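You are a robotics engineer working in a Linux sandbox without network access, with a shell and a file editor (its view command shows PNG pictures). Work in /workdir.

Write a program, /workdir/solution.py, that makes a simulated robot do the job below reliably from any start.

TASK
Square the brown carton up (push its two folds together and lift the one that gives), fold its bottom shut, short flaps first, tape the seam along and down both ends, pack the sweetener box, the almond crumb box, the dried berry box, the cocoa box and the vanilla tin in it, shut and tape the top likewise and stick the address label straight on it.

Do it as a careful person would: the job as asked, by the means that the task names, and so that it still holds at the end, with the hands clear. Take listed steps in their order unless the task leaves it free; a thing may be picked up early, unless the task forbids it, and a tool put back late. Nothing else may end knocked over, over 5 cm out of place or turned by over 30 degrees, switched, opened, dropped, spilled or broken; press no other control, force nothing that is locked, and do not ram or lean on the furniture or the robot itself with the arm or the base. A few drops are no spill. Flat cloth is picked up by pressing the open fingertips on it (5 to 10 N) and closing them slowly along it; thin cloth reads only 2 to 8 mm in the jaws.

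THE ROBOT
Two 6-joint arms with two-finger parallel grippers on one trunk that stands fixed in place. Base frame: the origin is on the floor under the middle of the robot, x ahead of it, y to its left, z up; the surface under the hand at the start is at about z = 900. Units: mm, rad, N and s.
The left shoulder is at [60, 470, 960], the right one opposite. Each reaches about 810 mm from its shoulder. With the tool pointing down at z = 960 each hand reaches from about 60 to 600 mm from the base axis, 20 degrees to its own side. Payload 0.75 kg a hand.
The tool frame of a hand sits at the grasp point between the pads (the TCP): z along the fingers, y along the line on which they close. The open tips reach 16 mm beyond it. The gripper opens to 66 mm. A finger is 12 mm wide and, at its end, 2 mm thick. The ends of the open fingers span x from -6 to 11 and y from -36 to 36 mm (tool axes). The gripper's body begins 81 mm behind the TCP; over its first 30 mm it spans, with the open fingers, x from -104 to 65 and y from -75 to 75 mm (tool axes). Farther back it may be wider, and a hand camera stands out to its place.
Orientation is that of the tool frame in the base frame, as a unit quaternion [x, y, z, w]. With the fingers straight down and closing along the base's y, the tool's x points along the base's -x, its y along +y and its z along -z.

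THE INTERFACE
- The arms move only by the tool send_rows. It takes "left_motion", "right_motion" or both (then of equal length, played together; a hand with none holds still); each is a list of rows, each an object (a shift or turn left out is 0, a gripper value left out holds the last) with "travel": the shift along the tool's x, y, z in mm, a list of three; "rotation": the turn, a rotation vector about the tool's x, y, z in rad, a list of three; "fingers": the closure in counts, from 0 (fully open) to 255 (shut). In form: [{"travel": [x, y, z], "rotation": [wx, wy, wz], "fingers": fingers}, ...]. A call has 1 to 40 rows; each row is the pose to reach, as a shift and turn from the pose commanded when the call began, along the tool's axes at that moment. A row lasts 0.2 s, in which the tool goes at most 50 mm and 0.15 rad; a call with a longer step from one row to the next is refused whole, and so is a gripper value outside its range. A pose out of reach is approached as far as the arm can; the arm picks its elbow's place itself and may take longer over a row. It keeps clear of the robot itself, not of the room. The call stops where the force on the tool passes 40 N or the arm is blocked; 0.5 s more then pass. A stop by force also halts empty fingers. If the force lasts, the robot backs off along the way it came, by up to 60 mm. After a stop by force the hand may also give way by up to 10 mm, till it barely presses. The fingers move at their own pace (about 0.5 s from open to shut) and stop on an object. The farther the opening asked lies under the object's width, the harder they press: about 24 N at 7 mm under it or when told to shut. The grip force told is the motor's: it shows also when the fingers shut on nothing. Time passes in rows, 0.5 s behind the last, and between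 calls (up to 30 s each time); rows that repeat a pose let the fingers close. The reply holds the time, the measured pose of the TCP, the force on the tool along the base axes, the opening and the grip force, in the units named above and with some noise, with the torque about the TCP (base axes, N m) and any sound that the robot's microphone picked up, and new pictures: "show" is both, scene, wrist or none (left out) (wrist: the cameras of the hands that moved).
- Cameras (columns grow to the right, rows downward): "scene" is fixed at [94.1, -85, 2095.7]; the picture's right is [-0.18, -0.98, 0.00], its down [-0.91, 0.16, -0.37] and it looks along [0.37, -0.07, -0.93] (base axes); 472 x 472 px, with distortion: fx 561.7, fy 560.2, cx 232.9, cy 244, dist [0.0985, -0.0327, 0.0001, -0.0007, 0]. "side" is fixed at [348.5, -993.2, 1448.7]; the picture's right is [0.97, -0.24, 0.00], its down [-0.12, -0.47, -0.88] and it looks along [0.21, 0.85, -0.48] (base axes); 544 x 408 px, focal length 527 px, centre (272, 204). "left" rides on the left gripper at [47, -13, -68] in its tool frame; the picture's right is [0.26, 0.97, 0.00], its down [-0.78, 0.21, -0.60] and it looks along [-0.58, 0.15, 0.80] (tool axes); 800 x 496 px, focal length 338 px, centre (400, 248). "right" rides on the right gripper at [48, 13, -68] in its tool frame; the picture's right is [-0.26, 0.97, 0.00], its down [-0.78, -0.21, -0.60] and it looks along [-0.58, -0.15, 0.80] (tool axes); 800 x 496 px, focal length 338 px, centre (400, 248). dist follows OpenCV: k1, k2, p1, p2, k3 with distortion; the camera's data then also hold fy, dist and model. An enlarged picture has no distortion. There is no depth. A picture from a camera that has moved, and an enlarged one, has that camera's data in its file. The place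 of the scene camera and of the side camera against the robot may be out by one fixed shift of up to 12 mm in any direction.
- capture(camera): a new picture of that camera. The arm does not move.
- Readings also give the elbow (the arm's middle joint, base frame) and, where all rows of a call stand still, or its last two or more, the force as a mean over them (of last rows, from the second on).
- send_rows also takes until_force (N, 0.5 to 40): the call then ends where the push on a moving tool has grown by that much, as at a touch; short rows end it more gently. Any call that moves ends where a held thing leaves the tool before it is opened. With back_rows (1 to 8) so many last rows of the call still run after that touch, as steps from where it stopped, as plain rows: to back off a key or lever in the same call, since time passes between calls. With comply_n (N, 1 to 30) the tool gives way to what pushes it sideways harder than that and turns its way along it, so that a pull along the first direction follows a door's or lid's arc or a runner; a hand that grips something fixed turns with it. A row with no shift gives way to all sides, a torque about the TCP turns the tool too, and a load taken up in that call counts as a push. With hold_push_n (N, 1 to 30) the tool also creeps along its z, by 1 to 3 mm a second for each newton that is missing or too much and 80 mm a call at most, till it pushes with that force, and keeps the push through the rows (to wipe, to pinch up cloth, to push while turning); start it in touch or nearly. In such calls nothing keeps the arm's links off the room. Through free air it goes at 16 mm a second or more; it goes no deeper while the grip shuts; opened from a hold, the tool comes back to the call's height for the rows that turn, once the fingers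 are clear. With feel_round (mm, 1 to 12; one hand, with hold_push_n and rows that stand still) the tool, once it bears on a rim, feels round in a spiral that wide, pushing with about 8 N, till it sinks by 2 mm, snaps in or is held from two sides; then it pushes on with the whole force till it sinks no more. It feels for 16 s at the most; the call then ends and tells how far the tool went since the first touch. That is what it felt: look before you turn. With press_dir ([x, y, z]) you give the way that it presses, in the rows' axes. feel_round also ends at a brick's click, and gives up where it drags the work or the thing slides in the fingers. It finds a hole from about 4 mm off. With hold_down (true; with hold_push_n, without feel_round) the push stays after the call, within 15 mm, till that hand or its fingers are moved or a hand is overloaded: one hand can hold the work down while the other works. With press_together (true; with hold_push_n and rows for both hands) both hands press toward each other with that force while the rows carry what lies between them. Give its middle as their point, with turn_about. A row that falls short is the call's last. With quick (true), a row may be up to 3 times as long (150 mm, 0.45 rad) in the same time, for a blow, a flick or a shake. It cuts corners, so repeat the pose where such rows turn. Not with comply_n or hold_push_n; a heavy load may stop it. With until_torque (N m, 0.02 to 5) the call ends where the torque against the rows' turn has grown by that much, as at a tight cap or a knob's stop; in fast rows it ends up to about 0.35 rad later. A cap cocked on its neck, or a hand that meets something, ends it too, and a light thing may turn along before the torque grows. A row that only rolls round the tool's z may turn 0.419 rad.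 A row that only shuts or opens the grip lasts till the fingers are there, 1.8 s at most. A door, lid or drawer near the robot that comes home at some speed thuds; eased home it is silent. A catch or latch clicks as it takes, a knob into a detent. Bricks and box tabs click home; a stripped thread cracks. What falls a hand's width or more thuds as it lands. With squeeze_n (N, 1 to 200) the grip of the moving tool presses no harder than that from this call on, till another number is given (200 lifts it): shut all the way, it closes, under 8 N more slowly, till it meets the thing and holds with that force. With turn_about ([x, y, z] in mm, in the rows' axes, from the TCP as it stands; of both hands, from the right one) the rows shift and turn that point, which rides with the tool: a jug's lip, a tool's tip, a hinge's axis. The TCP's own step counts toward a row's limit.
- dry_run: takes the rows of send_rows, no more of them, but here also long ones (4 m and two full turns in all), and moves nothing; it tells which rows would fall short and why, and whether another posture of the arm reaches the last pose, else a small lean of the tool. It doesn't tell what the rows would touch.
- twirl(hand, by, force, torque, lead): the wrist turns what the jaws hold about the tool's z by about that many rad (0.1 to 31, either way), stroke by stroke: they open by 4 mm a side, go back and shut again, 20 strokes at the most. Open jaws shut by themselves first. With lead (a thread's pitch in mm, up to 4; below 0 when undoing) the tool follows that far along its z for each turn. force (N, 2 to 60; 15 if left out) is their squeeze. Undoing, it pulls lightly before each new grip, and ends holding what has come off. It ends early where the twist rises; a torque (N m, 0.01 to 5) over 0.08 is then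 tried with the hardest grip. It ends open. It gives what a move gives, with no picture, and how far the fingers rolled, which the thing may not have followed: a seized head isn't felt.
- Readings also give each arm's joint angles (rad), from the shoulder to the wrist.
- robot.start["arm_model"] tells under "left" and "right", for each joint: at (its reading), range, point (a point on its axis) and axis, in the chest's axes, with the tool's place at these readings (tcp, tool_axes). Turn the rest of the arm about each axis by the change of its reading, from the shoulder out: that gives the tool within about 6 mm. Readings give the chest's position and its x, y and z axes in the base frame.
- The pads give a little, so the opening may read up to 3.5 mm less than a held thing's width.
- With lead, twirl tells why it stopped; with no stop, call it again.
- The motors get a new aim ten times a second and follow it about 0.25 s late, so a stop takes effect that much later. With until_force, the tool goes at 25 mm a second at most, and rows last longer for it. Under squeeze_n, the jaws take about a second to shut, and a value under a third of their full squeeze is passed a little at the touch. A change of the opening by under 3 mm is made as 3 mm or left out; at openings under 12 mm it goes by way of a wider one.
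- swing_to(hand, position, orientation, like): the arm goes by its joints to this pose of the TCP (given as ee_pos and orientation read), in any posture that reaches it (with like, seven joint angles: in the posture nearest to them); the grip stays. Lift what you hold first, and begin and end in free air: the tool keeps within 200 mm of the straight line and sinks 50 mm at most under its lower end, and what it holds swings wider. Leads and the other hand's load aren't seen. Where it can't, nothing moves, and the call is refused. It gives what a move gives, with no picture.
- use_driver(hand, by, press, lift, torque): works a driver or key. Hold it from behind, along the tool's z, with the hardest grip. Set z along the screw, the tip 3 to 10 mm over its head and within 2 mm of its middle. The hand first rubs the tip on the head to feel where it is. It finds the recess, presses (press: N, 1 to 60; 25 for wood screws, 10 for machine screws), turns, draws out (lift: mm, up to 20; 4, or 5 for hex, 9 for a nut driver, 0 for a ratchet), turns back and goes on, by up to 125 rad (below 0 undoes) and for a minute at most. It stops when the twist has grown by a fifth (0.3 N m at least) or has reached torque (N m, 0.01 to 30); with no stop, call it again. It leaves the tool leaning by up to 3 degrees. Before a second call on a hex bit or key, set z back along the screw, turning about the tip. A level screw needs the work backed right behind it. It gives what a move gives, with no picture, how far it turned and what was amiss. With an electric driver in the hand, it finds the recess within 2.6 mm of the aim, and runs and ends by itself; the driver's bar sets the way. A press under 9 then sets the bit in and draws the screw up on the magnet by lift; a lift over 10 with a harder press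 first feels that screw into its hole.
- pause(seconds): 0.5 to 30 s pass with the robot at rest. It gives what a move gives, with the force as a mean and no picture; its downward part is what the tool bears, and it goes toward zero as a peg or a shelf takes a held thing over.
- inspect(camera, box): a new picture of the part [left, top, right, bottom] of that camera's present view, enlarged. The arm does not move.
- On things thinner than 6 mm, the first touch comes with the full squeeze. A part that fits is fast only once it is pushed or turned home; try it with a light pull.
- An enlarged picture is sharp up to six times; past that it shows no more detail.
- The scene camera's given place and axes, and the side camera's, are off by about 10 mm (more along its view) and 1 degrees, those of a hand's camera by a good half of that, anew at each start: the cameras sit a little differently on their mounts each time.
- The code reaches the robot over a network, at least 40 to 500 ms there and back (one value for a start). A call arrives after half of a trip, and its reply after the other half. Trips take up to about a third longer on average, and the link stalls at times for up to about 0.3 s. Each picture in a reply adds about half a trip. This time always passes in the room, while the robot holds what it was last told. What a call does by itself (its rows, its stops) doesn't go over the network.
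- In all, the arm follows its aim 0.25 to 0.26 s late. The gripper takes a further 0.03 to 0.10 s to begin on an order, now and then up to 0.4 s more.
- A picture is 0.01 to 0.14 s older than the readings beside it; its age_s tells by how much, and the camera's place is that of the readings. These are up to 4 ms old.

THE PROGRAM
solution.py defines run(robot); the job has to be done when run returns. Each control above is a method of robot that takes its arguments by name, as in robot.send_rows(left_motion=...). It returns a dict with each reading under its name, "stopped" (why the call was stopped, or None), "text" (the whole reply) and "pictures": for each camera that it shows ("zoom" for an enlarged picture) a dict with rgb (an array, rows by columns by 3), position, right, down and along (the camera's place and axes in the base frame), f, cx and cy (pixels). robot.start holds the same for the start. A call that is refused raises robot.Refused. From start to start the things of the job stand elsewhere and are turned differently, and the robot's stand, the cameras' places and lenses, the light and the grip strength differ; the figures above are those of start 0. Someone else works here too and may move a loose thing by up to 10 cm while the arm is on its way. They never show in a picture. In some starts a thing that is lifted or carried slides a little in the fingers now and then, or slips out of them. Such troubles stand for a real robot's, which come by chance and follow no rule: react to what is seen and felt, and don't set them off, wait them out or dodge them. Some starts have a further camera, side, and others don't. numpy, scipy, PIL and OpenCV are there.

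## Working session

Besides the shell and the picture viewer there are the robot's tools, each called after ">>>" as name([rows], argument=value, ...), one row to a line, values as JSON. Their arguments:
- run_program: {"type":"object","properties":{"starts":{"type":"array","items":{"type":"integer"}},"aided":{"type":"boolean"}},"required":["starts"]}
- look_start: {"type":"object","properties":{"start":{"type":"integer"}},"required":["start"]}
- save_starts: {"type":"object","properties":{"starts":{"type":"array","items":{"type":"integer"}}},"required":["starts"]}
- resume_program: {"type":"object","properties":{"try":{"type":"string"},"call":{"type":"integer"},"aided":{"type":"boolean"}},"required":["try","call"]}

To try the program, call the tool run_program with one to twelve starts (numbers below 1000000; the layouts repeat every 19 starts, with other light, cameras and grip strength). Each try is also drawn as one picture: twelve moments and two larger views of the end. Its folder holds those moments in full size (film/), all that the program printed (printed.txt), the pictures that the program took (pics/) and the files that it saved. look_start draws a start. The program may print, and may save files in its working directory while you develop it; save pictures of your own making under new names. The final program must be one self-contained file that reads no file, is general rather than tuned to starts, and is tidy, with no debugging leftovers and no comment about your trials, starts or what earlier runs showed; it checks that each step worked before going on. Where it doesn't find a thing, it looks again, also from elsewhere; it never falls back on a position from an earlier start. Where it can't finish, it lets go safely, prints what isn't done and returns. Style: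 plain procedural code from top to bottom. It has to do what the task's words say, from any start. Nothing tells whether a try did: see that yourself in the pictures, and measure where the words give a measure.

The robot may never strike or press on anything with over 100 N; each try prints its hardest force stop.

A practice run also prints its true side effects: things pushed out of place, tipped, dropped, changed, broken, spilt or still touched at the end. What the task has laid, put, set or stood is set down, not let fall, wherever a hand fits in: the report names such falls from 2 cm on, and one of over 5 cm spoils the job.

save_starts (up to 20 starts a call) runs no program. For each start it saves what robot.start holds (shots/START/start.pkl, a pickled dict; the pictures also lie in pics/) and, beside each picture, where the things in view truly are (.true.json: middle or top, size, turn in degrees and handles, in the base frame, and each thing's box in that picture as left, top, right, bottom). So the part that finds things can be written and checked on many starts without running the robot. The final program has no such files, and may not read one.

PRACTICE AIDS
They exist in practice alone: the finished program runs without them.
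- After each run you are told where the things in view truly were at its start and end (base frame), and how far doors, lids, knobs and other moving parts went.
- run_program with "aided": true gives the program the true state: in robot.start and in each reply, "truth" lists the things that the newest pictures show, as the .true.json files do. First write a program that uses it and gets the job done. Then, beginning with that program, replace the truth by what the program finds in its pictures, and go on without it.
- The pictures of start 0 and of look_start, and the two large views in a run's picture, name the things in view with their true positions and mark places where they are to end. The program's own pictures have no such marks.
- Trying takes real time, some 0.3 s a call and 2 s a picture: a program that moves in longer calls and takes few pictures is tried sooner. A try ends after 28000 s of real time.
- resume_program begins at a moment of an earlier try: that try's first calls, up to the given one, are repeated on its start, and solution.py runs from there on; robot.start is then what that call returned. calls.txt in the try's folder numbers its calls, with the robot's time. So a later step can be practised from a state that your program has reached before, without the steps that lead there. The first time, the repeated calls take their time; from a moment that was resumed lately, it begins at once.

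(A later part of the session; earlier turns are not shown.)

```bash
cd /workdir; cat src/d_steps.py
```

```text
# ---------------------------------------------------------------- helpers for the steps

def back_off(hand, by, rise=0):
    """The pose that much farther back along the fingers, and higher."""
    return shifted(hand, -by * goal(hand)[1][:, 2] + rise * UP)


def moved_with(pose, old, new):
    """The pose of a hand that takes the frame old to new."""
    turn = new[1] @ old[1].T
    return new[0] + turn @ (pose[0] - old[0]), turn @ pose[1]


def plan_places():
    """Where the carton is squared and where it stands: right of the board, clear of the gun."""
    x = max(S['board'][0][0], 470)
    board_edge = S['board'][0][1] - BOARD[1] / 2
    gun_edge = S['gun'][0][1] + 63
    S['prying'] = max(455, S['edge'] + 165), min(board_edge - 18, -60)
    S['squaring'] = flat_frame(x - 35, min(board_edge - 62, 10), 0)
    S['creasing'] = flat_frame(x - 20, max(board_edge - 175, min(board_edge - 110, gun_edge + 270)), 0)
    centre = vec(x - 85, min(board_edge - 135, -170), TABLE)
    S['bench'] = centre, rz(heading(centre - SHOULDER['right']))
    S['turning'] = flat_frame(centre[0] + 10, max(centre[1] - 12, min(board_edge - 147, gun_edge + 305)), 18)
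    S['packing'] = vec(centre[0], min(board_edge - 255, -240), TABLE), S['bench'][1]


# ---------------------------------------------------------------- squaring the carton up

LIP, SLOT = 228.0, 185.0   # from the left fold: where the upper flap overhangs the lower, and where it is held
SKEW = -7                 # the right hand's turn in the plane of the flap that it holds


def at_flap(flat, along, depth, height, skew):
    """The open right hand with its lower fingertip that far in from the flat carton's near edge."""
    R = flat[1] @ aim(0, 32, -90) @ ry(skew)
    return at(flat, depth - FLAT_REACH, -along, height) - R[:, 1] * OPEN / 2, R, OPEN


def left_tip_at(points, azimuths):
    """The shut left hand with its fingertips at the first of some low points that leaves it room."""
    things, tilts = surroundings()[1:], [aim(*a) for a in itertools.product(azimuths, (58, 52, 47, 43), (0, 30, -30))]
    for point in points:
        rooms = [(clearance('left', point, R, 0, things), R) for R in tilts
                 if stretch('left', point + 15 * UP, R) < REACH - 2]
        room, R = max(rooms, key=lambda r: min(r[0], 16) - r[1][2, 2], default=(0, None))
        if room > 8:
            return point, R, 0


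def prying_way(flat, skew, table=0):
    """Along the table to the lower flap's edge, up over it, and in under the upper flap."""
    return [at_flap(flat, along, depth, table + height, turn) for along, depth, height, turn in (
        (LIP, -18, 4, skew), (LIP, -13, 1, skew), (LIP, 10, 1, skew), (LIP, 11, 4, skew), (LIP, 14, 7, skew),
        (LIP - 8, 21, 8, skew), (SLOT, 34, 10, SKEW))]


def plan_prying(flat):
    """The left hand's pose on the flat carton and the right hand's skew, if both hands get there."""
    def easy(p, R, _):
        q = inverse('right', p, R)
        return q is not None and q[4] > .25 and -2.6 < q[3] < 0 and stretch('right', p, R) > 190

    press = left_tip_at([at(flat, across, -along, 9) for along in (85, 70, 55, 42) for across in (-35, -85)],
                        range(-80, -29, 10))
    for skew in (-8, 0, 10, 20):
        if (press and at(flat, -18 - FLAT_REACH, -LIP, 0)[0] > S['edge'] + 8
                and all(easy(*pose) for pose in prying_way(flat, skew) + [at_flap(flat, LIP, -18, 110, skew)])):
            return press, skew


def touch_down(point):
    """Sets the shut right fingers down at a point, and gives their height there."""
    R = aim(heading(point - SHOULDER['right']), 82)
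    swing(right=(point + 110 * UP, R, 0))
    move(speed=25, right=(point + 16 * UP, R))
    settle('right')
    return lower_until_stopped('right', 35)


def turn_flat(flat):
    """Turns the flat carton straight by a push on one end of a long edge, where there is room for that."""
    middle, angle, pushes = at(flat, 0, -FLAT_HALF, 0), -4 - heading(flat[1][:, 0]), []
    for side, offset in itertools.product((1, -1), (155, 130, 105)):
        arm = flat[1] @ vec(-side * (FLAT_REACH + 7), -side * np.sign(angle) * offset, 0)
        travel = side * flat[1][:, 0] * np.radians(abs(angle)) * 115**2 / offset
        way = [middle + t * rz(t * angle / 2) @ travel + rz(t * angle) @ arm for t in np.linspace(0, 1, 5)]
        way.insert(0, way[0] - 16 * unit(travel))
        poses = [(p + 5 * UP, aim(heading(p - SHOULDER['right']), 82), 0) for p in way]
        if way[0][0] > S['edge'] + 10 and all(
                reachable('right', *p) and clearance('right', *p, surroundings()[1:]) > 14 for p in poses):
            pushes.append((abs((middle + travel)[0] - S['prying'][0]), way, middle + travel))
    if not pushes:
        return None
    _, way, middle = min(pushes, key=lambda push: push[0])
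    print('shove', way[0], way[-1], angle)  #D
    height = touch_down(way[0]) + 3 - TABLE
    R = goal('right')[1]
    move(speed=9, right=[(p + height * UP, R) for p in way])
    move(speed=25, right=[(way[-1] + 8 * unit(way[0] - way[1]) + up * UP, R) for up in (14, 130)])
    return middle + FLAT_HALF * rz(-4)[:, 1], rz(-4)


def beside_board(flat, x):
    """The flat carton with its middle at x, and as near to the board as it fits."""
    y = S['prying'][1] - FLAT_REACH * abs(flat[1][1, 0])
    return vec(x + FLAT_HALF * flat[1][0, 1], y, TABLE), flat[1]


def drag_flat(flat, target):
    """Presses on the flat carton's middle and slides it along."""
    print('shove drag', flat[0], target[0], heading(flat[1][:, 0]))  #D
    touch_down(at(flat, 0, -FLAT_HALF, 11))
    end = where('right')[0] + target[0] - flat[0]
    for _ in range(3):
        rest = (end - where('right')[0]) * (1, 1, 0)
        if norm(rest) > 3:
            move(speed=10, keep_trim=True, right=shifted('right', rest))
    lift_off('right', 120)
    return target


def pinch_upper_layer():
    """Holds the flat carton down, slides a finger between its layers and takes the upper long flap."""
    expected = None
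    for _ in range(8):
        flat = see_flat(expected)
        plan = plan_prying(flat)
        if plan is None:
            target = beside_board(flat, S['prying'][0])
            if abs(heading(flat[1][:, 0]) + 4) < 6 or plan_prying((target[0] - 6 * Y, target[1])):
                expected = drag_flat(flat, target)
            else:
                expected = turn_flat(flat) or drag_flat(flat, beside_board(flat, S['edge'] + 215))
            park('right')
            continue
        (point, R, _), skew = plan
        swing(left=above('left', (point, R, 0), 120), right=at_flap(flat, LIP, -18, 110, skew))
        move(speed=22, left=(point + 14 * UP, R), right=at_flap(flat, LIP, -18, 18, skew))
        settle('left', 'right')
        move(speed=8, keep_trim=True, left=[(point, R), (point, R, 0, -9 * UP)])
        lower_until_stopped('right', 38)
        tip, R = where('right')
        table = (tip + R[:, 1] * OPEN / 2)[2] - TABLE
        rep('left', 'press'); rep('right', 'table %.1f' % table); cart()  #D
        move(speed=4, keep_trim=True, right=prying_way(flat, skew, table))
        rep('right', 'in'); cart()  #D
        shut_slowly('right')
        rep('right', 'pinch'); cart()  #D
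        held = holds('right', CARD)
        if not held:
            jaws('right', OPEN)
            move(speed=10, right=[at_flap(flat, LIP, -30, table + 8, skew), at_flap(flat, LIP, -30, 110, skew)])
        if held:
            move(speed=6, right=shifted('right', -12 * UP))
        lift_off('left', 120)
        if held:
            return see_flat(flat)
        park('left', 'right')
    raise Failed('the upper layer of the flat carton could not be pinched')


def shut_slowly(hand):
    p, R, opening, _ = goal(hand)
    play({hand: [(p, R, opening * t) for t in np.linspace(1, 0, 8)[1:]]}, True)


def push_folds_together(flat):
    """Holds the left fold while the upper layer, with the right fold, is lifted and pushed at it."""
    move(speed=10, spin=2.5, right=moved_with(goal('right'), flat, S['squaring']))
    cart('placed')  #D
    along = S['squaring'][1][:, 1]
    stop = left_tip_at([at(S['squaring'], across, -15, 9) for across in (-30, -42, -60, -80)], (-75, -65, -55))
    require(stop, 'the left hand does not reach the left fold')
    point, R, _ = stop
    swing(left=above('left', stop, 110))
    move(speed=20, left=(point + 18 * UP, R))
    settle('left')
    move(speed=6, keep_trim=True, left=[(point, R), (point, R, 0, -8 * UP)])
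    rep('left', 'stop'); cart()  #D
    start, held = goal('right')[:2]

    def opened(angle, wall):
        outward = along * sin(wall) + UP * cos(wall)
        return {'right': (start + SHORT_WALL * (along * (1 - cos(angle)) + UP * sin(angle)), held),
                'left': (point + 17 * (along * (1 - cos(wall)) + UP * sin(wall)) + 4 * (outward - UP), R, 0,
                         -(8 - wall / 20) * unit(outward + UP))}

    move(speed=8, keep_trim=True, **together(opened(a, 0.85 * a) for a in range(12, 73, 12)))
    wait(6)
    rep('right', 'arc'); rep('left'); cart()  #D
    require(holds('right', CARD), 'the carton slipped from the fingers')
    move(speed=10, keep_trim=True, **together(opened(a, a) for a in (56, 40)))
    move(speed=12, left=above('left', (where('left')[0] + 12 * along, R, 0), 20),
         right=shifted('right', -35 * along + 15 * UP))
    cart('sprung')  #D
    lift_off('left', 110)
    park('left')


def crease_corners():
    """Leans the open tube on its left fold and bends it past square, so that it stays square."""
    def leaning(angle, roll, lift=0):
        frame = S['creasing'][0] + (lift + 1) * UP, rx(-roll)
        return (at(frame, -82, SHORT_WALL * (1 - cos(angle)) - SLOT, SHORT_WALL * sin(angle) + 6),
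                frame[1] @ aim(0, 10, -90) @ ry(SKEW))

    for _ in range(3):
        move(speed=20, spin=5, right=leaning(40, 60, 35))
        cart('leaning')  #D
        move(speed=11, spin=3.5, right=[leaning(*a) for a in (
            (40, 60), (55, 60), (75, 55), (95, 40), (115, 22), (130, 8), (149, 3))])
        wait(8)
        rep('right', 'over'); cart()  #D
        bent = lag('right')[2] < 26
        move(speed=12, right=[leaning(115, 4), leaning(90, 4, 10), leaning(90, 0, 50)])
        cart('hang')  #D
        require(holds('right', CARD), 'the carton slipped from the fingers')
        if bent:
            return
    raise Failed('the carton would not bend square')


def stand_bottom_up():
    """Turns the tube's near end up and stands it as near to its place as the arm reaches."""
    centre, axes = S['bench']

    def holding(back, lift, dip, along=60):
        return (at((centre, axes), SHORT_WALL / 2 - back, along, LID['bottom'] + 33 + lift),
                axes @ aim(0, dip, -90) @ ry(SKEW))

    while not reachable('right', *holding(8, 20, 88, 68)):
        centre = centre - 5 * axes[:, 0]
    p, R = goal('right')[:2]
    high = vec(p[0], (p[1] + holding(0, 0, 0)[0][1]) / 2, 1200)
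    move(speed=25, spin=5, right=[(high - 40 * UP, aim(5, 20, -90) @ ry(SKEW)),
                                  (high, aim(20, 50, -90) @ ry(SKEW)), holding(60, 85, 72)])
    cart('up')  #D
    move(speed=9, spin=3, right=[holding(40, 48, 80), holding(16, 28, 86), holding(8, 20, 88)])
    lower_until_stopped('right', 45, 4)
    rep('right', 'stood'); cart()  #D
    move(speed=5, right=[(where('right')[0] + shift * axes[:, 1], goal('right')[1]) for shift in (0, 8)])
    jaws('right', 22)
    move(speed=12, right=back_off('right', 55))
    cart('free')  #D
    del S['flat']
    S.update(carton=(centre, axes), end='bottom', flaps=np.zeros(4))
    park('right')


def holding_short_flap(end, side, across, angle=0, radius=52):
    out, up = on_flap(HALF_LENGTH, LID[end] + SHORT_HINGE, angle, radius)
    return at(S['carton'], across, side * out, up), S['carton'][1] @ rx(side * angle) @ aim(0, 82)


def pinch_short_flap(end, side, across):
    swing(right=(*holding_short_flap(end, side, across, 0, 108), 44))
    settle('right')
    move(speed=12, right=holding_short_flap(end, side, across))
    jaws('right', 0)
    return holds('right', CARD)


def drag_to(place):
    move(speed=9, spin=2.5, right=moved_with(goal('right'), S['carton'], place))
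    S['carton'] = place


def by_end_walls(frame, height, gap=0, force=0):
    """Both hands, shut, at the carton's end walls."""
    along, reach = frame[1][:, 1], HALF_LENGTH + CARD / 2 + gap
    return {'left': (at(frame, 0, reach, height), frame[1] @ aim(-90, 33), 0, -force * along),
            'right': (at(frame, 0, -reach, height), frame[1] @ aim(62, 40), 0, force * along)}


def by_long_walls(frame, height, gap=0, force=0):
    """The open right hand at the near wall, and the shut left one opposite the middle between its fingertips."""
    across, reach = frame[1][:, 0], HALF_WIDTH + 6 + gap
    return {'left': (at(frame, reach, 60, height), frame[1] @ aim(-110, 36), 0, -force * across),
            'right': (at(frame, -reach, 60, height), frame[1] @ aim(0, 48), OPEN, force * across)}


def slide_to(place, end, clamp):
    """Clamps the carton and moves it. Slanting fingertips slide on the card, so it follows only the way they press."""
    carton, height = S['carton'], LID[end] - 22
    swing(**{h: above(h, pose, 105) for h, pose in clamp(carton, height, 30).items()})
    move(speed=20, **clamp(carton, height, 20))
    settle('left', 'right', within=3)
    move(speed=6, keep_trim=True, **together([clamp(carton, height), clamp(carton, height, 0, 4)]))
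    move(speed=7, spin=2, **clamp(place, height, 0, 4))
    rel('left', 'slid'); rel('right'); cart()  #D
    move(speed=12, **together([clamp(place, height), clamp(place, height, 22),
                               {h: above(h, pose, 105) for h, pose in clamp(place, height, 30).items()}]))
    S['carton'] = place
    park('left', 'right')


def bring_to(place, end, short, long, within=16):
    """Finds the carton and, if need be, moves it to a place: by a short flap if they stand up."""
    aimed_turn = 0
    for attempt in range(5):
        carton = see_carton(end, short, long)
        across, along, _ = local(carton, place[0])
        turn = wrap(heading(place[1][:, 0]) - heading(carton[1][:, 0]))
        if max(abs(across), abs(along), abs(turn) * 2.5) < within * (1 + attempt / 4):
            return
        if not short:
            if pinch_short_flap(end, -1, 0):
                drag_to(place)
            jaws('right', 30)
            move(speed=15, right=shifted('right', 55 * UP))
            park('right')
        elif (max(abs(across), abs(turn) * 2.5) > min(abs(along), within)
              and stretch('left', *by_long_walls(carton, LID[end] - 22)['left'][:2]) < REACH + 12):
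            aimed_turn += np.clip(turn, -5, 5) * (attempt > 0)
            slide_to((place[0], rz(aimed_turn) @ place[1]), end, by_long_walls)
        else:
            slide_to((at(carton, 0, along, 0), place[1]), end, by_end_walls)
    raise Failed('the carton could not be brought to its place')


def square_up():
    plan_places()
    push_folds_together(pinch_upper_layer())
    ckpt('open')  #D
    crease_corners()
    stand_bottom_up()


# ---------------------------------------------------------------- folding flaps

SPLAY = 35   # how far the top's long flaps rest outward while the carton is packed


def on_short_flap(end, side, angle, radius, opening=OPEN):
    """The right hand, upright, with its inner fingertip on a short flap and its outer one off the carton."""
    out, up = on_flap(HALF_LENGTH, LID[end] + SHORT_HINGE, angle, radius, 1.5)
    return at(S['carton'], 20, side * (out + opening / 2), up), S['carton'][1] @ aim(0, 80), opening


def crease_short_flap(end, side):
    """Presses a short flap far in, as it springs back by two fifths: at its wall, or else down to the items."""
    squeeze = [on_short_flap(end, side, 130 + 22 * t, 42, OPEN - 45 * t) for t in np.linspace(0, 1, 8)]
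    if end == 'top':
        squeeze = [on_short_flap(end, side, angle, 44) for angle in (133, 138, 143)]
    move(speed=7, right=[on_short_flap(end, side, a, r) for a, r in ((90, 46), (112, 43), (130, 42))])
    cart('130')  #D
    play({'right': squeeze})
    wait(9)
    rep('right', 'squeezed'); cart()  #D
    play({'right': squeeze[::-2] + squeeze[:1]})
    move(speed=15, right=[on_short_flap(end, side, *a) for a in ((105, 42), (80, 42), (35, 100), (20, 108))])
    cart('free')  #D


def bend_short_flap(end, side, long):
    """Pinches a short flap, draws the carton to its place by it, and bends it half way in."""
    for _ in range(3):
        see_carton(end, 0, long)
        bent = pinch_short_flap(end, side, 22)
        if bent:
            drag_to(S['bench'])
            move(speed=8, spin=4, right=[holding_short_flap(end, side, 22, a) for a in range(10, 51, 10)])
            wait(3)
            rep('right', 'bent'); cart()  #D
            bent = width('right') < 8
            move(speed=9, spin=5, right=[holding_short_flap(end, side, 22, a) for a in (40, 28 * bent)])
        jaws('right', 26)
        move(speed=15, right=back_off('right', 60))
        cart('free')  #D
        park('right')
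        if bent:
            return
    raise Failed('a short flap would not bend')


def push_short_flaps_in(end, bent):
    """Pushes both short flaps in at once, so that the light carton stays where it is."""
    def left(angle, radius, outside=4):
        out, up = on_flap(HALF_LENGTH, LID[end] + SHORT_HINGE, angle, radius, outside)
        force = S['carton'][1] @ vec(0, -cos(angle), -sin(angle)) * max(0, angle - 25) / 25
        return at(S['carton'], 20, out, up), S['carton'][1] @ aim(-90, 37, 90), 0, force

    def right(angle, radius, outside=0):
        p, R, opening = on_short_flap(end, -1, angle, radius)
        return p - outside * S['carton'][1][:, 1], R, opening

    swing(left=left(0, 110, 70), right=right(0, 110, 10))
    move(speed=20, left=left(bent - 15, 54, 14), right=right(bent - 15, 54, 12))
    settle('left', 'right')
    cart('ready')  #D
    angles = range(bent - 5, 81, 10)
    move(speed=6, left=[left(a, 54 - a / 15) for a in angles],
         right=[right(a, 54 - a / 15, max(0, 7 - max(a, 20) / 4)) for a in angles])
    cart('80')  #D
    move(speed=6, left=left(100, 47), right=right(90, 46))
    rep('left', 'in')  #D
    crease_short_flap(end, -1)
    move(speed=15, left=[left(80, 47)[:3], left(50, 50)[:3], left(20, 70, 70)])
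    park('left', 'right')


def fold_short_flap(end, side, rest):
    swing(right=on_short_flap(end, side, rest - 25, 110))
    move(speed=20, right=on_short_flap(end, side, rest - 12, 50))
    settle('right')
    move(speed=7, right=[on_short_flap(end, side, angle, 47) for angle in range(int(rest) + 10, 80, 20)])
    crease_short_flap(end, side)
    park('right')


def fold_short_flaps(end, long):
    """Folds both short flaps, while the long ones stand at that angle."""
    for side in (1, -1):
        bend_short_flap(end, side, long)
    see_carton(end, 25, long)
    push_short_flaps_in(end, 25)
    see_carton(end, 70, long)
    fold_short_flap(end, 1, 60)
    for _ in range(3):
        see_carton(end, 70, long)
        side, rest = min(zip((1, -1), S['flaps'][1::2]), key=lambda flap: flap[1])
        if rest > 58:
            return
        fold_short_flap(end, side, rest)
    require(rest > 40, 'a short flap would not stay in')


def by_long_flap(end, hand, inward, up, push=(0, 0)):
    """The shut left hand by the far flap, or the open right one by the near flap; it pushes inward and down."""
    side, axes = MIRROR[hand], S['carton'][1]
    R, opening = (aim(-90, 36), 0) if hand == 'left' else (aim(0, 88), OPEN - 6)
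    return (at(S['carton'], side * (inward - HALF_WIDTH), 60, LID[end] + LONG_HINGE + up), axes @ R, opening,
            axes @ vec(side * push[0], 0, -push[1]))


def on_long_flap(end, hand, angle, outside=0, newtons=0):
    out, up = on_flap(0, 0, angle, 56, 7 - max(angle, 0) / 18 + outside)
    return by_long_flap(end, hand, -out, up, (newtons * cos(angle), newtons * sin(angle)))


def crease_long_flap(end, hand, rest, backed_at, newtons):
    """Folds a long flap shut and lets it spring back, while the other hand backs the opposite side."""
    other = next(h for h in SHOULDER if h != hand)

    def backing(gap, push=0):
        return by_long_walls(S['carton'], LID[end] + backed_at, gap, push)[other]

    def pushing(pose):
        return {hand: pose, other: backing(0, 0.75 * abs(pose[3] @ S['carton'][1][:, 0]))}

    edge = FLAP * sin(min(rest, 0))
    way = [by_long_flap(end, hand, inward, 50, (push, push / 3))
           for inward, push in ((edge - 40, 0), (edge - 16, 0), (edge / 2 - 5, 5), (8, 6), (27, newtons - 2))]
    if rest > 25:
        way = [on_long_flap(end, hand, rest - 12, outside) for outside in (22, 4)]
    swing(**{h: by_long_flap(end, h, -50 + edge * (h == hand), 115) for h in SHOULDER})
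    move(speed=20, **{hand: way[0], other: backing(24)})
    settle('left', 'right', within=5)
    move(speed=6, keep_trim=True, **together(map(pushing, way[1:])))
    rel(hand, 'broken'); rel(other); cart()  #D
    move(speed=5, keep_trim=True, **together(pushing(on_long_flap(end, hand, angle, 0, newtons))
                                             for angle in (45, 55, 65, 80, 93) if angle > rest))
    rel(hand, 'shut'); rel(other); cart()  #D
    wait(4)
    move(speed=12, **{hand: [on_long_flap(end, hand, *a) for a in ((88,), (70, 5), (50, 10), (20, 30))],
                      other: [backing(0), backing(0), backing(0), backing(25)]})
    cart('gable')  #D
    move(**{h: by_long_flap(end, h, -50, 115) for h in SHOULDER})
    park('left', 'right')


def fold_long_flap(end, hand, backed_at):
    """Creases the near flap with the right hand or the far one with the left, until it is seen to stay bent."""
    side = NEAR if hand == 'right' else FAR
    for newtons in (8.5, 11, 13, None):
        rest = see_long_flap(end, side)
        if rest > 47:
            return
        require(newtons, 'a long flap would not fold')
        centre, axes = S['carton']
        turn = wrap(heading(S['bench'][1][:, 0]) - heading(axes[:, 0]))
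        S['carton'] = centre, rz(np.clip(turn, -7, 7)) @ axes
        crease_long_flap(end, hand, rest, backed_at, newtons)
        S['flaps'][side] = 50


def fold_bottom():
    fold_short_flaps('bottom', 0)
    ckpt('short')  #D
    fold_long_flap('bottom', 'right', 6)
    fold_long_flap('bottom', 'left', -14)


def trap_short_flaps(rest):
    """Wedges the top's short flaps down with the open right hand, while the left bends the far flap over them."""
    carton = S['carton']
    gap, R = at(carton, -30, 0, LID['top'] + SHORT_HINGE), carton[1] @ aim(0, 80)

    def holding(angle, back=0):
        out, up = on_flap(HALF_WIDTH, LID['top'] + LONG_HINGE, angle, 46)
        axes = carton[1] @ ry(-angle) @ aim(-90, 26)
        return at(carton, out, 72, up) - back * axes[:, 2], axes

    swing(right=(gap + 110 * UP, R, OPEN), left=(*holding(rest, 110), 44))
    move(speed=20, right=(gap + 32 * UP, R), left=holding(rest, 55))
    settle('left', 'right', within=2.5)
    move(speed=8, right=(gap - 27 * UP, R), left=holding(rest))
    jaws('left', 0)
    rel('right', 'wedge'); rel('left'); cart()  #D
    if holds('left', CARD):
        move(speed=7, spin=3.5, left=[holding(angle) for angle in np.linspace(rest, 72, 12)[1:]])
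        wait(5)
        rel('left', 'bent'); rep('left'); cart()  #D
        move(speed=9, spin=5, left=[holding(angle) for angle in (60, 50, 40)])
        rest = 40
    jaws('left', 24)
    move(speed=15, left=holding(rest, 75), right=(gap + 40 * UP, R))
    cart('free')  #D
    move(left=shifted('left', 70 * UP), right=(gap + 110 * UP, R))
    park('left', 'right')


def fold_top():
    see_board()
    plan_places()
    fold_short_flaps('top', -SPLAY)
    ckpt('topshort')  #D
    for attempt in range(4):
        rest = see_long_flap('top', FAR)
        if rest > 28:
            break
        require(attempt < 3, 'the short flaps would not stay down')
        trap_short_flaps(rest)
        S['flaps'][FAR] = 35
    ckpt('trapped')  #D
    fold_long_flap('top', 'right', -20)
    fold_long_flap('top', 'left', -20)
```

```bash
cd /workdir; cat src/e_tape.py src/f_pack.py
```

```text
# ---------------------------------------------------------------- taping

GRIP = aim(0, 46, 180)                             # the right hand's axes in the gun's frame
UPRIGHT = vec([0, 0, -1], [0, -1, 0], [-1, 0, 0])  # the upright gun's axes in the carton's frame
HOLDING_FORCE = 21.0
ROLLER_OUT = HALF_LENGTH + CARD / 2 + ROLLER_RADIUS  # from the carton's middle to the roller on an end wall
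END_LEAN = {1: -84, -1: 44}   # how the gun leans on the carton's left and right end


def at_handle(gun, rise=0):
    return at(gun, *HANDLE) + rise * UP, gun[1] @ GRIP


def graspable(gun):
    """The gun's frame, turned about the handle as far as the wrist's range demands."""
    for turn in (0, -4, 4, -8, 8, -12, 12):
        turned = at(gun, *HANDLE) - gun[1] @ rz(turn) @ HANDLE, gun[1] @ rz(turn)
        if all(reachable('right', *at_handle(turned, rise)) for rise in (0, 150)):
            return turned
    raise Failed('the tape gun is out of reach')


def take_gun():
    for _ in range(5):
        lying = see_gun()
        S['gun'] = gun = graspable(lying)
        swing(right=(*at_handle(gun, 150), OPEN))
        move(right=at_handle(gun, 55))
        settle('right')
        if still_there(lying, find_gun(look_by_hand('right'), lying[0], 60), (24, 15)):
            move(speed=12, right=at_handle(gun))
            settle('right')
            jaws('right', 0)
        rep('right', 'gun'); tell('gun')  #D
        if holds('right', 22.5):
            S['right'].update(lever=GRIP.T @ (ROLLER - HANDLE), centre=GRIP.T @ (ROLL / 2 - HANDLE), weight=GUN_WEIGHT)
            move(speed=20, right=at_handle(gun, 150))
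            rep('right', 'lifted'); tell('gun')  #D
            if holds('right', 22.5):
                return
        S['right'].update(EMPTY)
        move(right=[(*goal('right')[:2], OPEN), at_handle(gun, 150)])
        park('right')
    raise Failed('the tape gun could not be taken')


def put_gun_back():
    swing(speed=35, right=at_handle(S['gun'], 210))
    move(right=at_handle(S['gun'], 40))
    move(speed=8, right=at_handle(S['gun'], 6))
    S['right'].update(EMPTY)
    move(speed=4, right=at_handle(S['gun'], 2))
    rep('right', 'gun down'); tell('gun')  #D
    jaws('right', OPEN)
    move(speed=20, right=at_handle(S['gun'], 150))
    tell('gun', 'left')  #D
    park('right')


def roller_at(along, height, lean, press=(0, 0), across=0, turn=0):
    """The right hand with the gun's roller at a place in the carton's frame, pressing along and up.

    The gun gives in the fingers under that force, so the hand turns on by as much.
    """
    force, axes = vec(0, *press), S['carton'][1] @ rz(turn)
    moment = np.cross(rx(lean) @ UPRIGHT @ (ROLLER - HANDLE), force)[0]
    p = at(S['carton'], across, along, height) - axes @ rx(lean) @ UPRIGHT @ S['held'][1].T @ at(S['held'], *ROLLER)
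    return p, axes @ rx(lean + moment * GUN_GIVE) @ UPRIGHT @ S['held'][1].T, 0, axes @ force


def find_roller(end):
    """Holds the gun beside the carton, and looks how it sits in the hand."""
    S['held'] = -GRIP.T @ HANDLE, GRIP.T
    swing(speed=35, right=roller_at(-220, LID[end] + 70, 10))
    for along, height, lean in ((-165, -20, END_LEAN[-1]), (-190, 20, 55)):
        move(right=roller_at(along, LID[end] + height, lean))
        tips, R = where('right')
        gun = tips + R @ S['held'][0], R @ S['held'][1]
        seen = find_held_gun(look(at(gun, 70, -10, 0), 190), gun)
        if seen:
            dev_found('held gun', seen)  #D
            S['held'] = (seen[0] - tips) @ R, R.T @ seen[1]
            return
    raise Failed('the tape gun was not seen in the hand')


def roll(along, height, lean, press=(0, 0), follow=0.0, across=0, turn=0, speed=7):
    """Takes the roller to a place and gives how much farther it gets, along and up, than in free air.

    By the share to follow, the later places shift to where the pressed surface is felt to be.
    """
    S['roller'] = along, height, lean
    across, along, height = S['felt'] - S['free'] + (across + norm(press) * 0.7, along, height)
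    move(speed=speed, spin=5, keep_trim=True, right=roller_at(along, height, lean, press, across, turn))
    ahead = lag('right') @ S['carton'][1] - S['free']
    dev_roller((*S['roller'], press, turn, S['felt'], S['free']))  #D
    require(holds('right', 25), 'the tape gun slipped')
    require(norm(ahead) < 30, 'the tape gun is caught')
    if not any(press):
        S['free'] = S['free'] + np.clip(ahead, -6, 6)
    elif follow:
        direction = unit(vec(0, *press))
        S['felt'] = S['felt'] + follow * direction * np.clip(ahead @ direction, -9, 9)
    return ahead[1:]


def rips():
    """How many lengths of tape were heard to come off the roll."""
    return S['heard'].count('rip')


def roll_on_wall(side, height, newtons, follow=0.0, across=0, turn=0):
    """Rolls to a height on the left (1) or right (-1) end wall, and counts the tape that is heard to stick."""
    before = rips()
    ahead = roll(side * ROLLER_OUT, height, END_LEAN[side], (-side * newtons, 0), follow, across, turn + 1 + side)
    S['on ends'][side] += rips() - before
    return ahead


def roll_over_end(side, heights, lengths):
    """Rolls over an end wall, and to and fro with the gun turned a little till enough tape is heard to stick."""
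    for way, newtons, across, turn in ((1, 4.7, 0, 0), (-1, 5.4, 5, 4 * side), (1, 5.4, -5, -4 * side),
                                       (-1, 6, 9, 0), (1, 6, 0, 8 * side)):
        for height in heights[::way]:
            if way > 0 or S['on ends'][side] < lengths:
                roll_on_wall(side, height, newtons, 0.8, across, turn)
        if S['on ends'][side] >= lengths:
            return


def roll_up_to_edge(side, lid, heights, lengths=9):
    """Rolls on up an end wall until enough tape sticks or the roller runs over the edge, and tells if it did."""
    for height in heights:
        if S['on ends'][side] >= lengths:
            break
        ahead = roll_on_wall(side, lid + height, 4.5)
        if -side * ahead[0] > 9:
            S['felt'][2] += np.clip(height + ahead[1] - ROLLER_RADIUS - 4, -20, 25)
            return True
    return False


def roll_up_right_end(lid):
    roll(-ROLLER_OUT - 14, lid - 44, END_LEAN[-1])
    roll_over_end(-1, lid - vec(44, 40, 27, 17), 2)
    require(roll_up_to_edge(-1, lid, range(-8, 46, 7)), 'the tape gun missed the edge of the lid')


def roll_on_lid(lid, along, lean, follow=1.0, across=0, harder=0):
    return roll(along, lid + ROLLER_RADIUS, lean, (0, -np.interp(lean, (10, 30), (6, 4.5)) - harder), follow, across)


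def roll_along_lid(lid, bare, *places):
    """Rolls from the first place through the others, and goes back where a bare part isn't heard to take tape."""
    across = harder = 0
    for last, place in zip(places, places[1:]):
        before = rips()
        roll_on_lid(lid, *place, 1, across, harder)
        for retry in ((across, 1.3), (8, 1.3), (-8, 1.3)):
            if rips() == before and any(last[0] - 10 < along < place[0] for along in bare):
                for way_point in (last, place):
                    roll_on_lid(lid, *way_point, 0.5, *retry)
                if rips() > before:
                    across, harder = retry


def roll_down_left_end(lid):
    """Rolls off the lid's edge and down the end wall, and tips the blade onto the tape."""
    level = roll_on_lid(lid, 90, -14, 0)
    for along in range(99, 160, 9):
        ahead = roll_on_lid(lid, along, -14, 0)
        if (ahead - level) @ (1, -1) > 8:
            break
    S['felt'][1] += np.clip(along + ahead[0] - ROLLER_OUT, -22, 28)
    ckpt('edge')  #D
    roll(ROLLER_OUT + 12, lid + 4, -35, speed=10)
    roll(ROLLER_OUT + 18, lid - 16, END_LEAN[1], speed=10)
    roll(ROLLER_OUT + 16, lid - 42, END_LEAN[1], turn=2)
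    for height in lid - vec(42, 40, 30):
        roll_on_wall(1, height, 4.5, 0.8)
    felt = S['felt'][2]
    if roll_up_to_edge(1, lid, range(-21, 22, 7), 3):
        roll(ROLLER_OUT + 16, S['roller'][1] + felt - S['felt'][2], END_LEAN[1], turn=2, speed=10)
        roll(ROLLER_OUT + 16, lid - 26, END_LEAN[1], turn=2, speed=10)
    roll_over_end(1, lid - vec(26, 41, 56), 3)
    ckpt('cut')  #D
    for lean in (-60, -42, -36, -30, -24, -18):
        roll(ROLLER_OUT, lid - 54, lean, (-3, 0), speed=12)
        if 'snap' in S['heard']:
            break


def withdraw_gun(lid):
    """Takes the gun off the carton and away to the right, and then the left hand."""
    along, height, lean = S['roller']
    if abs(along) >= ROLLER_OUT:
        along = np.sign(along) * (ROLLER_OUT + 25) + S['felt'][1]
        move(speed=8, keep_trim=True, right=roller_at(along, height + S['felt'][2], lean))
    move(speed=20, right=[roller_at(along, lid + 45, -48 if along > 90 else lean, across=-25 * (along > 0)),
                          roller_at(min(along, -60), lid + 70, 0), roller_at(-220, lid + 70, 10)])
    move(speed=12, left=[(where('left')[0], *goal('left')[1:3]), back_off('left', 30, 12), back_off('left', 45, 50)])
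    cart('taped')  #D
    park('left')


def hold_seam(end):
    """Presses both long flaps shut near the left end, with a finger of the left hand on each."""
    point, R = at(S['carton'], 0, 72, LID[end]), S['carton'][1] @ aim(-90, 33)
    swing(left=above('left', (point, R, 56), 100))
    move(speed=15, left=(point + 58 * UP, R))
    settle('left', within=3)
    move(speed=7, left=[(point + 36 * UP, R), (point + 5 * UP, R, 56, -9 * UP), (point + 8 * UP, R, 36, -12 * UP)])
    press_down('left', HOLDING_FORCE)
    rel('left', 'seam'); cart()  #D


def hold_far_flap(end):
    """Moves the left hand out of the gun's way, to press on the far flap."""
    point, R = at(S['carton'], 58, 60, LID[end] + 3), S['carton'][1] @ aim(-134, 31)
    move(speed=12, left=[(where('left')[0], *goal('left')[1:3]), (where('left')[0] + 25 * UP, goal('left')[1], 24)])
    cart('let go')  #D
    move(speed=20, spin=8, left=[(at(S['carton'], 30, 95, LID[end] + 35), S['carton'][1] @ aim(-105, 35)),
                                 (point + 20 * UP, R)])
    settle('left', within=3)
    move(speed=7, left=[(point + 4 * UP, R), (point + 4 * UP, R, 24, -8 * UP)])
    press_down('left', HOLDING_FORCE - 4)
    rel('left', 'far flap'); cart()  #D


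def lay_tape(end, bare):
    """Rolls the tape up the right end, along the seam and down the left end, and cuts it there."""
    lid = LID[end]
    S.update(felt=np.zeros(3), free=np.zeros(3), roller=(-ROLLER_OUT - 18, lid - 42, END_LEAN[-1]))
    move(speed=15, right=roller_at(*S['roller']))
    settle('right', within=3)
    hold_seam(end)
    ckpt('hover' + end)  #D
    S['heard'].clear()
    try:
        roll_up_right_end(lid)
        roll(-78, lid + ROLLER_RADIUS + 14, 32)
        roll_on_lid(lid, -76, 30)
        roll_along_lid(lid, bare, (-76, 30), (-50, 18), (-22, 6), (6, 0))
        hold_far_flap(end)
        roll_along_lid(lid, bare, (6, 0), (34, -6), (62, -10), (88, -14))
        roll_down_left_end(lid)
    except Failed as trouble:
        print('Taping was broken off:', trouble)
    print('   heard', rips(), S['on ends'], 'snap' in S['heard'])  #D
    withdraw_gun(lid)


def tape(end):
    """Tapes the seam, and goes over it again where the tape is seen or heard to be missing."""
    bare, S['on ends'] = SEAM, {-1: 0, 1: 0}
    for _ in range(3):
        bring_to(S['bench'], end, 90, S['flaps'][::2])
        take_gun()
        try:
            find_roller(end)
            ckpt('gun' + end)  #D
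            lay_tape(end, bare)
        finally:
            put_gun_back()
        bare = see_bare_seam(end)
        dev_show(end)  #D
        if not bare and min(S['on ends'].values()) >= 2:
            return
    raise Failed(f'the {end} could not be taped all along')
# ---------------------------------------------------------------- turning the carton over

def turn_over():
    """Clamps the carton by its ends, just under its centre of gravity, and rolls it over in the air.

    The right fingertips grip the card, as they stand square on it; the left ones only back it.
    """
    see_carton('bottom', 90, 90)
    slide_to(S['turning'], 'bottom', by_end_walls)
    carton = see_carton('bottom', 90, 90)
    pivot = 92

    def clamp(height, dip, roll, gap=0, force=0):
        hands = by_end_walls(carton, height, gap, force)
        return {'left': by_end_walls(carton, height + 6, gap, force)['left'],
                'right': (hands['right'][0], carton[1] @ aim(90, dip, roll), *hands['right'][2:])}

    landing = LID['bottom'] - pivot
    swing(**clamp(210, 8, 270, 45))
    move(speed=20, **clamp(pivot, 8, 270, 18))
    settle('left', 'right')
    move(speed=5, keep_trim=True, **together([clamp(pivot, 8, 270), clamp(pivot, 8, 270, 0, 12)]))
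    rel('left', 'clamp'); rel('right'); cart()  #D
    move(speed=10, keep_trim=True, **clamp(180, 0, 270, 0, 12))
    rel('left', 'lifted'); rel('right'); cart()  #D
    move(spin=6, keep_trim=True, **together(clamp(180, 0, roll, 0, 12) for roll in (225, 180, 135, 90)))
    cart('rolled')  #D
    move(speed=8, keep_trim=True, **together([clamp(115, 8, 90, 0, 12), clamp(landing - 5, 8, 90, 0, 12)]))
    rep('left', 'down'); rep('right'); cart()  #D
    move(speed=6, keep_trim=True, **together([clamp(landing, 8, 90), clamp(landing + 5, 8, 90, 22)]))
    cart('free')  #D
    move(**clamp(210, 8, 90, 45))
    park('left', 'right')


def splay_long_flaps():
    """Bends the top's long flaps outward to make room: the right hand pinches one, the left hooks the other."""
    carton, rest = S['carton'], -S['flaps'][::2]

    def bending(angles, gap, rise=0, newtons=0):
        far = on_flap(HALF_WIDTH, LID['top'] + LONG_HINGE, -angles[0], 56, -gap)
        near = on_flap(HALF_WIDTH, LID['top'] + LONG_HINGE, -angles[1], 52 + rise)
        return {'left': (at(carton, far[0], 42, far[1] + rise), carton[1] @ aim(-100, 44), 0,
                         newtons * carton[1] @ vec(cos(angles[0]), 0, -sin(angles[0]))),
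                'right': (at(carton, -near[0], 38, near[1]), carton[1] @ ry(-angles[1]) @ aim(-90, 85))}

    swing(left=bending(rest, 24, 70)['left'], right=(*bending(rest, 24, 70)['right'], 44))
    move(speed=15, **bending(rest, 24, 35))
    settle('left', 'right')
    move(speed=12, **bending(rest, 24))
    jaws('right', 0)
    if holds('right', CARD):
        move(speed=6, spin=4, **together(bending(angles, 7, 0, min(6, k * 10 / 3))
                                         for k, angles in enumerate(np.linspace(rest, SPLAY / 0.58, 7))))
        wait(6)
        rep('left', 'splay'); rep('right'); cart()  #D
        rest = vec(SPLAY, SPLAY)
        move(speed=10, spin=5, **bending(rest, 14))
    jaws('right', 26)
    move(speed=15, left=bending(rest - 10, 24, 70)['left'], right=back_off('right', 70))
    cart('splayed')  #D
    park('left', 'right')


def open_top():
    """Turns the carton over, splays its long flaps and brings it to where it is packed."""
    see_board()
    plan_places()
    for attempt in range(3):
        turn_over()
        if not bottom_is_up():
            break
        require(attempt < 2, 'the carton could not be turned over')
    ckpt('flipped')  #D
    bring_to(S['bench'], 'top', 0, 0, 25)
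    for attempt in range(3):
        splay_long_flaps()
        see_carton('top', 0, -SPLAY, (-55, 15))
        if S['flaps'][::2].max() < -14:
            break
        require(attempt < 2, 'the long flaps would not stay open')
    bring_to(S['packing'], 'top', 0, S['flaps'][::2])


# ---------------------------------------------------------------- packing

BITE, LEAN = 13, 13   # how far the fingertips reach under an item's top, and its lean as it goes in


def packing_grip(name):
    """A grip is the hand's turn against the item, its dip, its offset along the item and its lean sideways."""
    return 0, 76 if name.endswith('tin') else 63, 0, 0


def at_item(name, frame, grip, rise=0):
    turn, dip, offset, lean = grip
    return at(frame, offset, 0, ITEMS[name][0][2] - BITE) + rise * UP, frame[1] @ rx(lean) @ aim(turn, dip)


def ways_round(name, frame):
    """The frames in which an item looks the same."""
    turns = range(-60, 121, 15) if name.endswith('tin') else (0, 180)
    return [(frame[0], frame[1] @ rz(turn)) for turn in turns]


def room_for(hand, name, frame, grip, things):
    """The hand's clearance on its way down to an item; negative where it doesn't reach."""
    if not all(reachable(hand, *at_item(name, frame, grip, rise)) for rise in (0, 45)):
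        return -99
    return min(clearance(hand, *at_item(name, frame, grip, rise), OPEN, things) for rise in (0, 30))


def direct_way(name, frame, things):
    """The item's frame in which the right hand can take it for packing, if there is one."""
    rooms = [(room_for('right', name, way, packing_grip(name), things), way) for way in ways_round(name, frame)]
    room, way = max(rooms, key=lambda r: min(r[0], 12) - abs(wrap(heading(r[1][1][:, 0]) - 45)) / 100)
    return way if room > 5 else None


def free_spots(name, things):
    """Places where an item can stand, wholly on the board or wholly off it."""
    for x, y, turn in itertools.product(np.arange(S['edge'] + 60, 600, 20), range(-460, 260, 20), range(-60, 91, 15)):
        inside = BOARD[:2] / 2 - np.abs(local(S['board'], vec(x, y, 0))[:2])
        extent = np.abs(S['board'][1].T @ rz(turn))[:2, :2] @ ITEMS[name][0][:2] / 2
        if (inside > extent).all() or (inside < -extent - 15).any():
            yield flat_frame(x, y, turn, TABLE + BOARD[2] * (inside > 0).all())


def plan_relay(name, frame, things):
    """A hand, its grip and a spot, to bring an item to where the right hand can take it for packing."""
    size, picks = ITEMS[name][0], []
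    later = [(turn, *packing_grip(name)[1:]) for turn in (-12, 12)]
    grips = itertools.product((0, 8, -8, 16, -16), (63, 55, 48, 42), (0, -size[0] / 4), (0, 9, -9))
    for grip, hand, way in itertools.product(grips, SHOULDER, ways_round(name, frame)[::3 if size[0] == size[1] else 1]):
        room = room_for(hand, name, way, grip, things)
        if room > 3:
            picks.append((abs(grip[0]) / 2 - grip[1] / 6 - grip[2] / 7 + abs(grip[3]) / 3 - min(room, 14), hand, way, grip))
    spots = [spot for spot in sorted(free_spots(name, things), key=lambda spot: norm(spot[0] - frame[0]))
             if all(stretch('right', *at_item(name, spot, grip, 45)) < REACH - 8 for grip in later)]
    picks.sort(key=lambda pick: pick[0])
    for _, hand, way, grip in picks[:3] + picks[3::8]:
        for spot in spots:
            corners = vec([(*at(spot, x * size[0] / 2, y * size[1] / 2, 28), 0) for x in (-1, 0, 1) for y in (-1, 1)])
            if (room_for(hand, name, spot, grip, things[1:]) > 12 and min(distance(corners, t) for t in things) > 13
                    and all(room_for('right', name, spot, other, things[1:]) > 12 for other in later)):
                return hand, way, grip, spot
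    raise Failed(f'the {name} is out of reach')


def holds_item(hand, name):
    return ITEMS[name][0].min() - 4.5 < width(hand) < OPEN - 2.5


def pick(hand, name, frame, grip):
    """Takes an item and lifts it; tells whether the hand holds it."""
    swing(**{hand: (*at_item(name, frame, grip, 150), OPEN)})
    move(**{hand: at_item(name, frame, grip, 40)})
    settle(hand)
    if still_there(frame, find_item_ahead(name, look_by_hand(hand), frame), (27, 11)):
        move(speed=10, **{hand: at_item(name, frame, grip)})
        settle(hand)
        jaws(hand, 0)
    rep(hand, 'pick ' + name); tell(name)  #D
    if holds_item(hand, name):
        S[hand]['weight'] = ITEMS[name][0].prod() / 150000
        move(speed=18, **{hand: at_item(name, frame, grip, 150)})
        tell(name, 'lifted')  #D
        if holds_item(hand, name):
            return True
    S[hand].update(EMPTY)
    jaws(hand, OPEN)
    move(**{hand: at_item(name, frame, grip, 150)})
    park(hand)
    return False


def relay(name, things):
    hand, way, grip, spot = plan_relay(name, S[name], things)
    print('   relay', name, hand, grip, spot[0], round(heading(spot[1][:, 0])))  #D
    if not pick(hand, name, way, grip):
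        return
    swing(speed=35, **{hand: at_item(name, spot, grip, 150)})
    move(**{hand: at_item(name, spot, grip, 14)})
    settle(hand)
    if holds_item(hand, name):
        lower_until_stopped(hand, 35)
    S[hand].update(EMPTY)
    move(speed=5, **{hand: (where(hand)[0], goal(hand)[1])})
    jaws(hand, OPEN)
    S[name] = spot
    move(**{hand: at_item(name, spot, grip, 150)})
    tell(name, 'relayed')  #D
    park(hand)


def put_in(name):
    """Lowers the item in the right hand to its place in the carton, leaning so that the fingers clear the wall."""
    size, (across, along) = ITEMS[name]

    def pose(share, rise):
        axes = S['carton'][1] @ ry(-np.sign(across) * LEAN * share) @ rz(-90 if along < 0 else 90)
        foot = at(S['carton'], across * share, along * (1 + share) / 2, FLOOR + size[1] / 2 * sin(LEAN))
        return at_item(name, (foot, axes), packing_grip(name), rise)

    move(right=above('right', goal('right'), 55))
    swing(speed=35, right=pose(0, 205))
    move(speed=18, right=[pose(0.2, 110), pose(0.7, 62), pose(1, 46)])
    settle('right')
    rep('right', 'over'); tell(name); cart()  #D
    move(speed=8, keep_trim=True, right=pose(1, 6))
    if holds_item('right', name):
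        lower_until_stopped('right', 30, 4)
    rep('right', 'in %.1f' % (where('right')[0] - pose(1, 0)[0])[2]); tell(name); cart()  #D
    held = holds_item('right', name)
    S['right'].update(EMPTY)
    move(speed=5, right=(where('right')[0] + UP, goal('right')[1]))
    jaws('right', width('right') + 10)
    move(speed=10, right=[pose(1, max(25, (goal('right')[0] - pose(1, 0)[0])[2] + 15)), pose(0.7, 62)])
    move(right=pose(0, 190))
    tell(name, 'packed'); cart()  #D
    park('right')
    return held


def pack(name):
    for attempt in range(8):
        require(attempt < 7, f'the {name} could not be packed')
        carton = see_carton('top', 0, -SPLAY)
        see_board([other for other in ITEMS if other in S])
        if (np.abs(local(carton, S[name][0])[:2]) < (HALF_WIDTH, HALF_LENGTH)).all():
            break
        things = surroundings(name) + carton_blocks(carton, 'top', S['flaps'])
        way = direct_way(name, S[name], things)
        if way is None:
            relay(name, things)
        elif pick('right', name, way, packing_grip(name)) and put_in(name):
            break
    del S[name]
```

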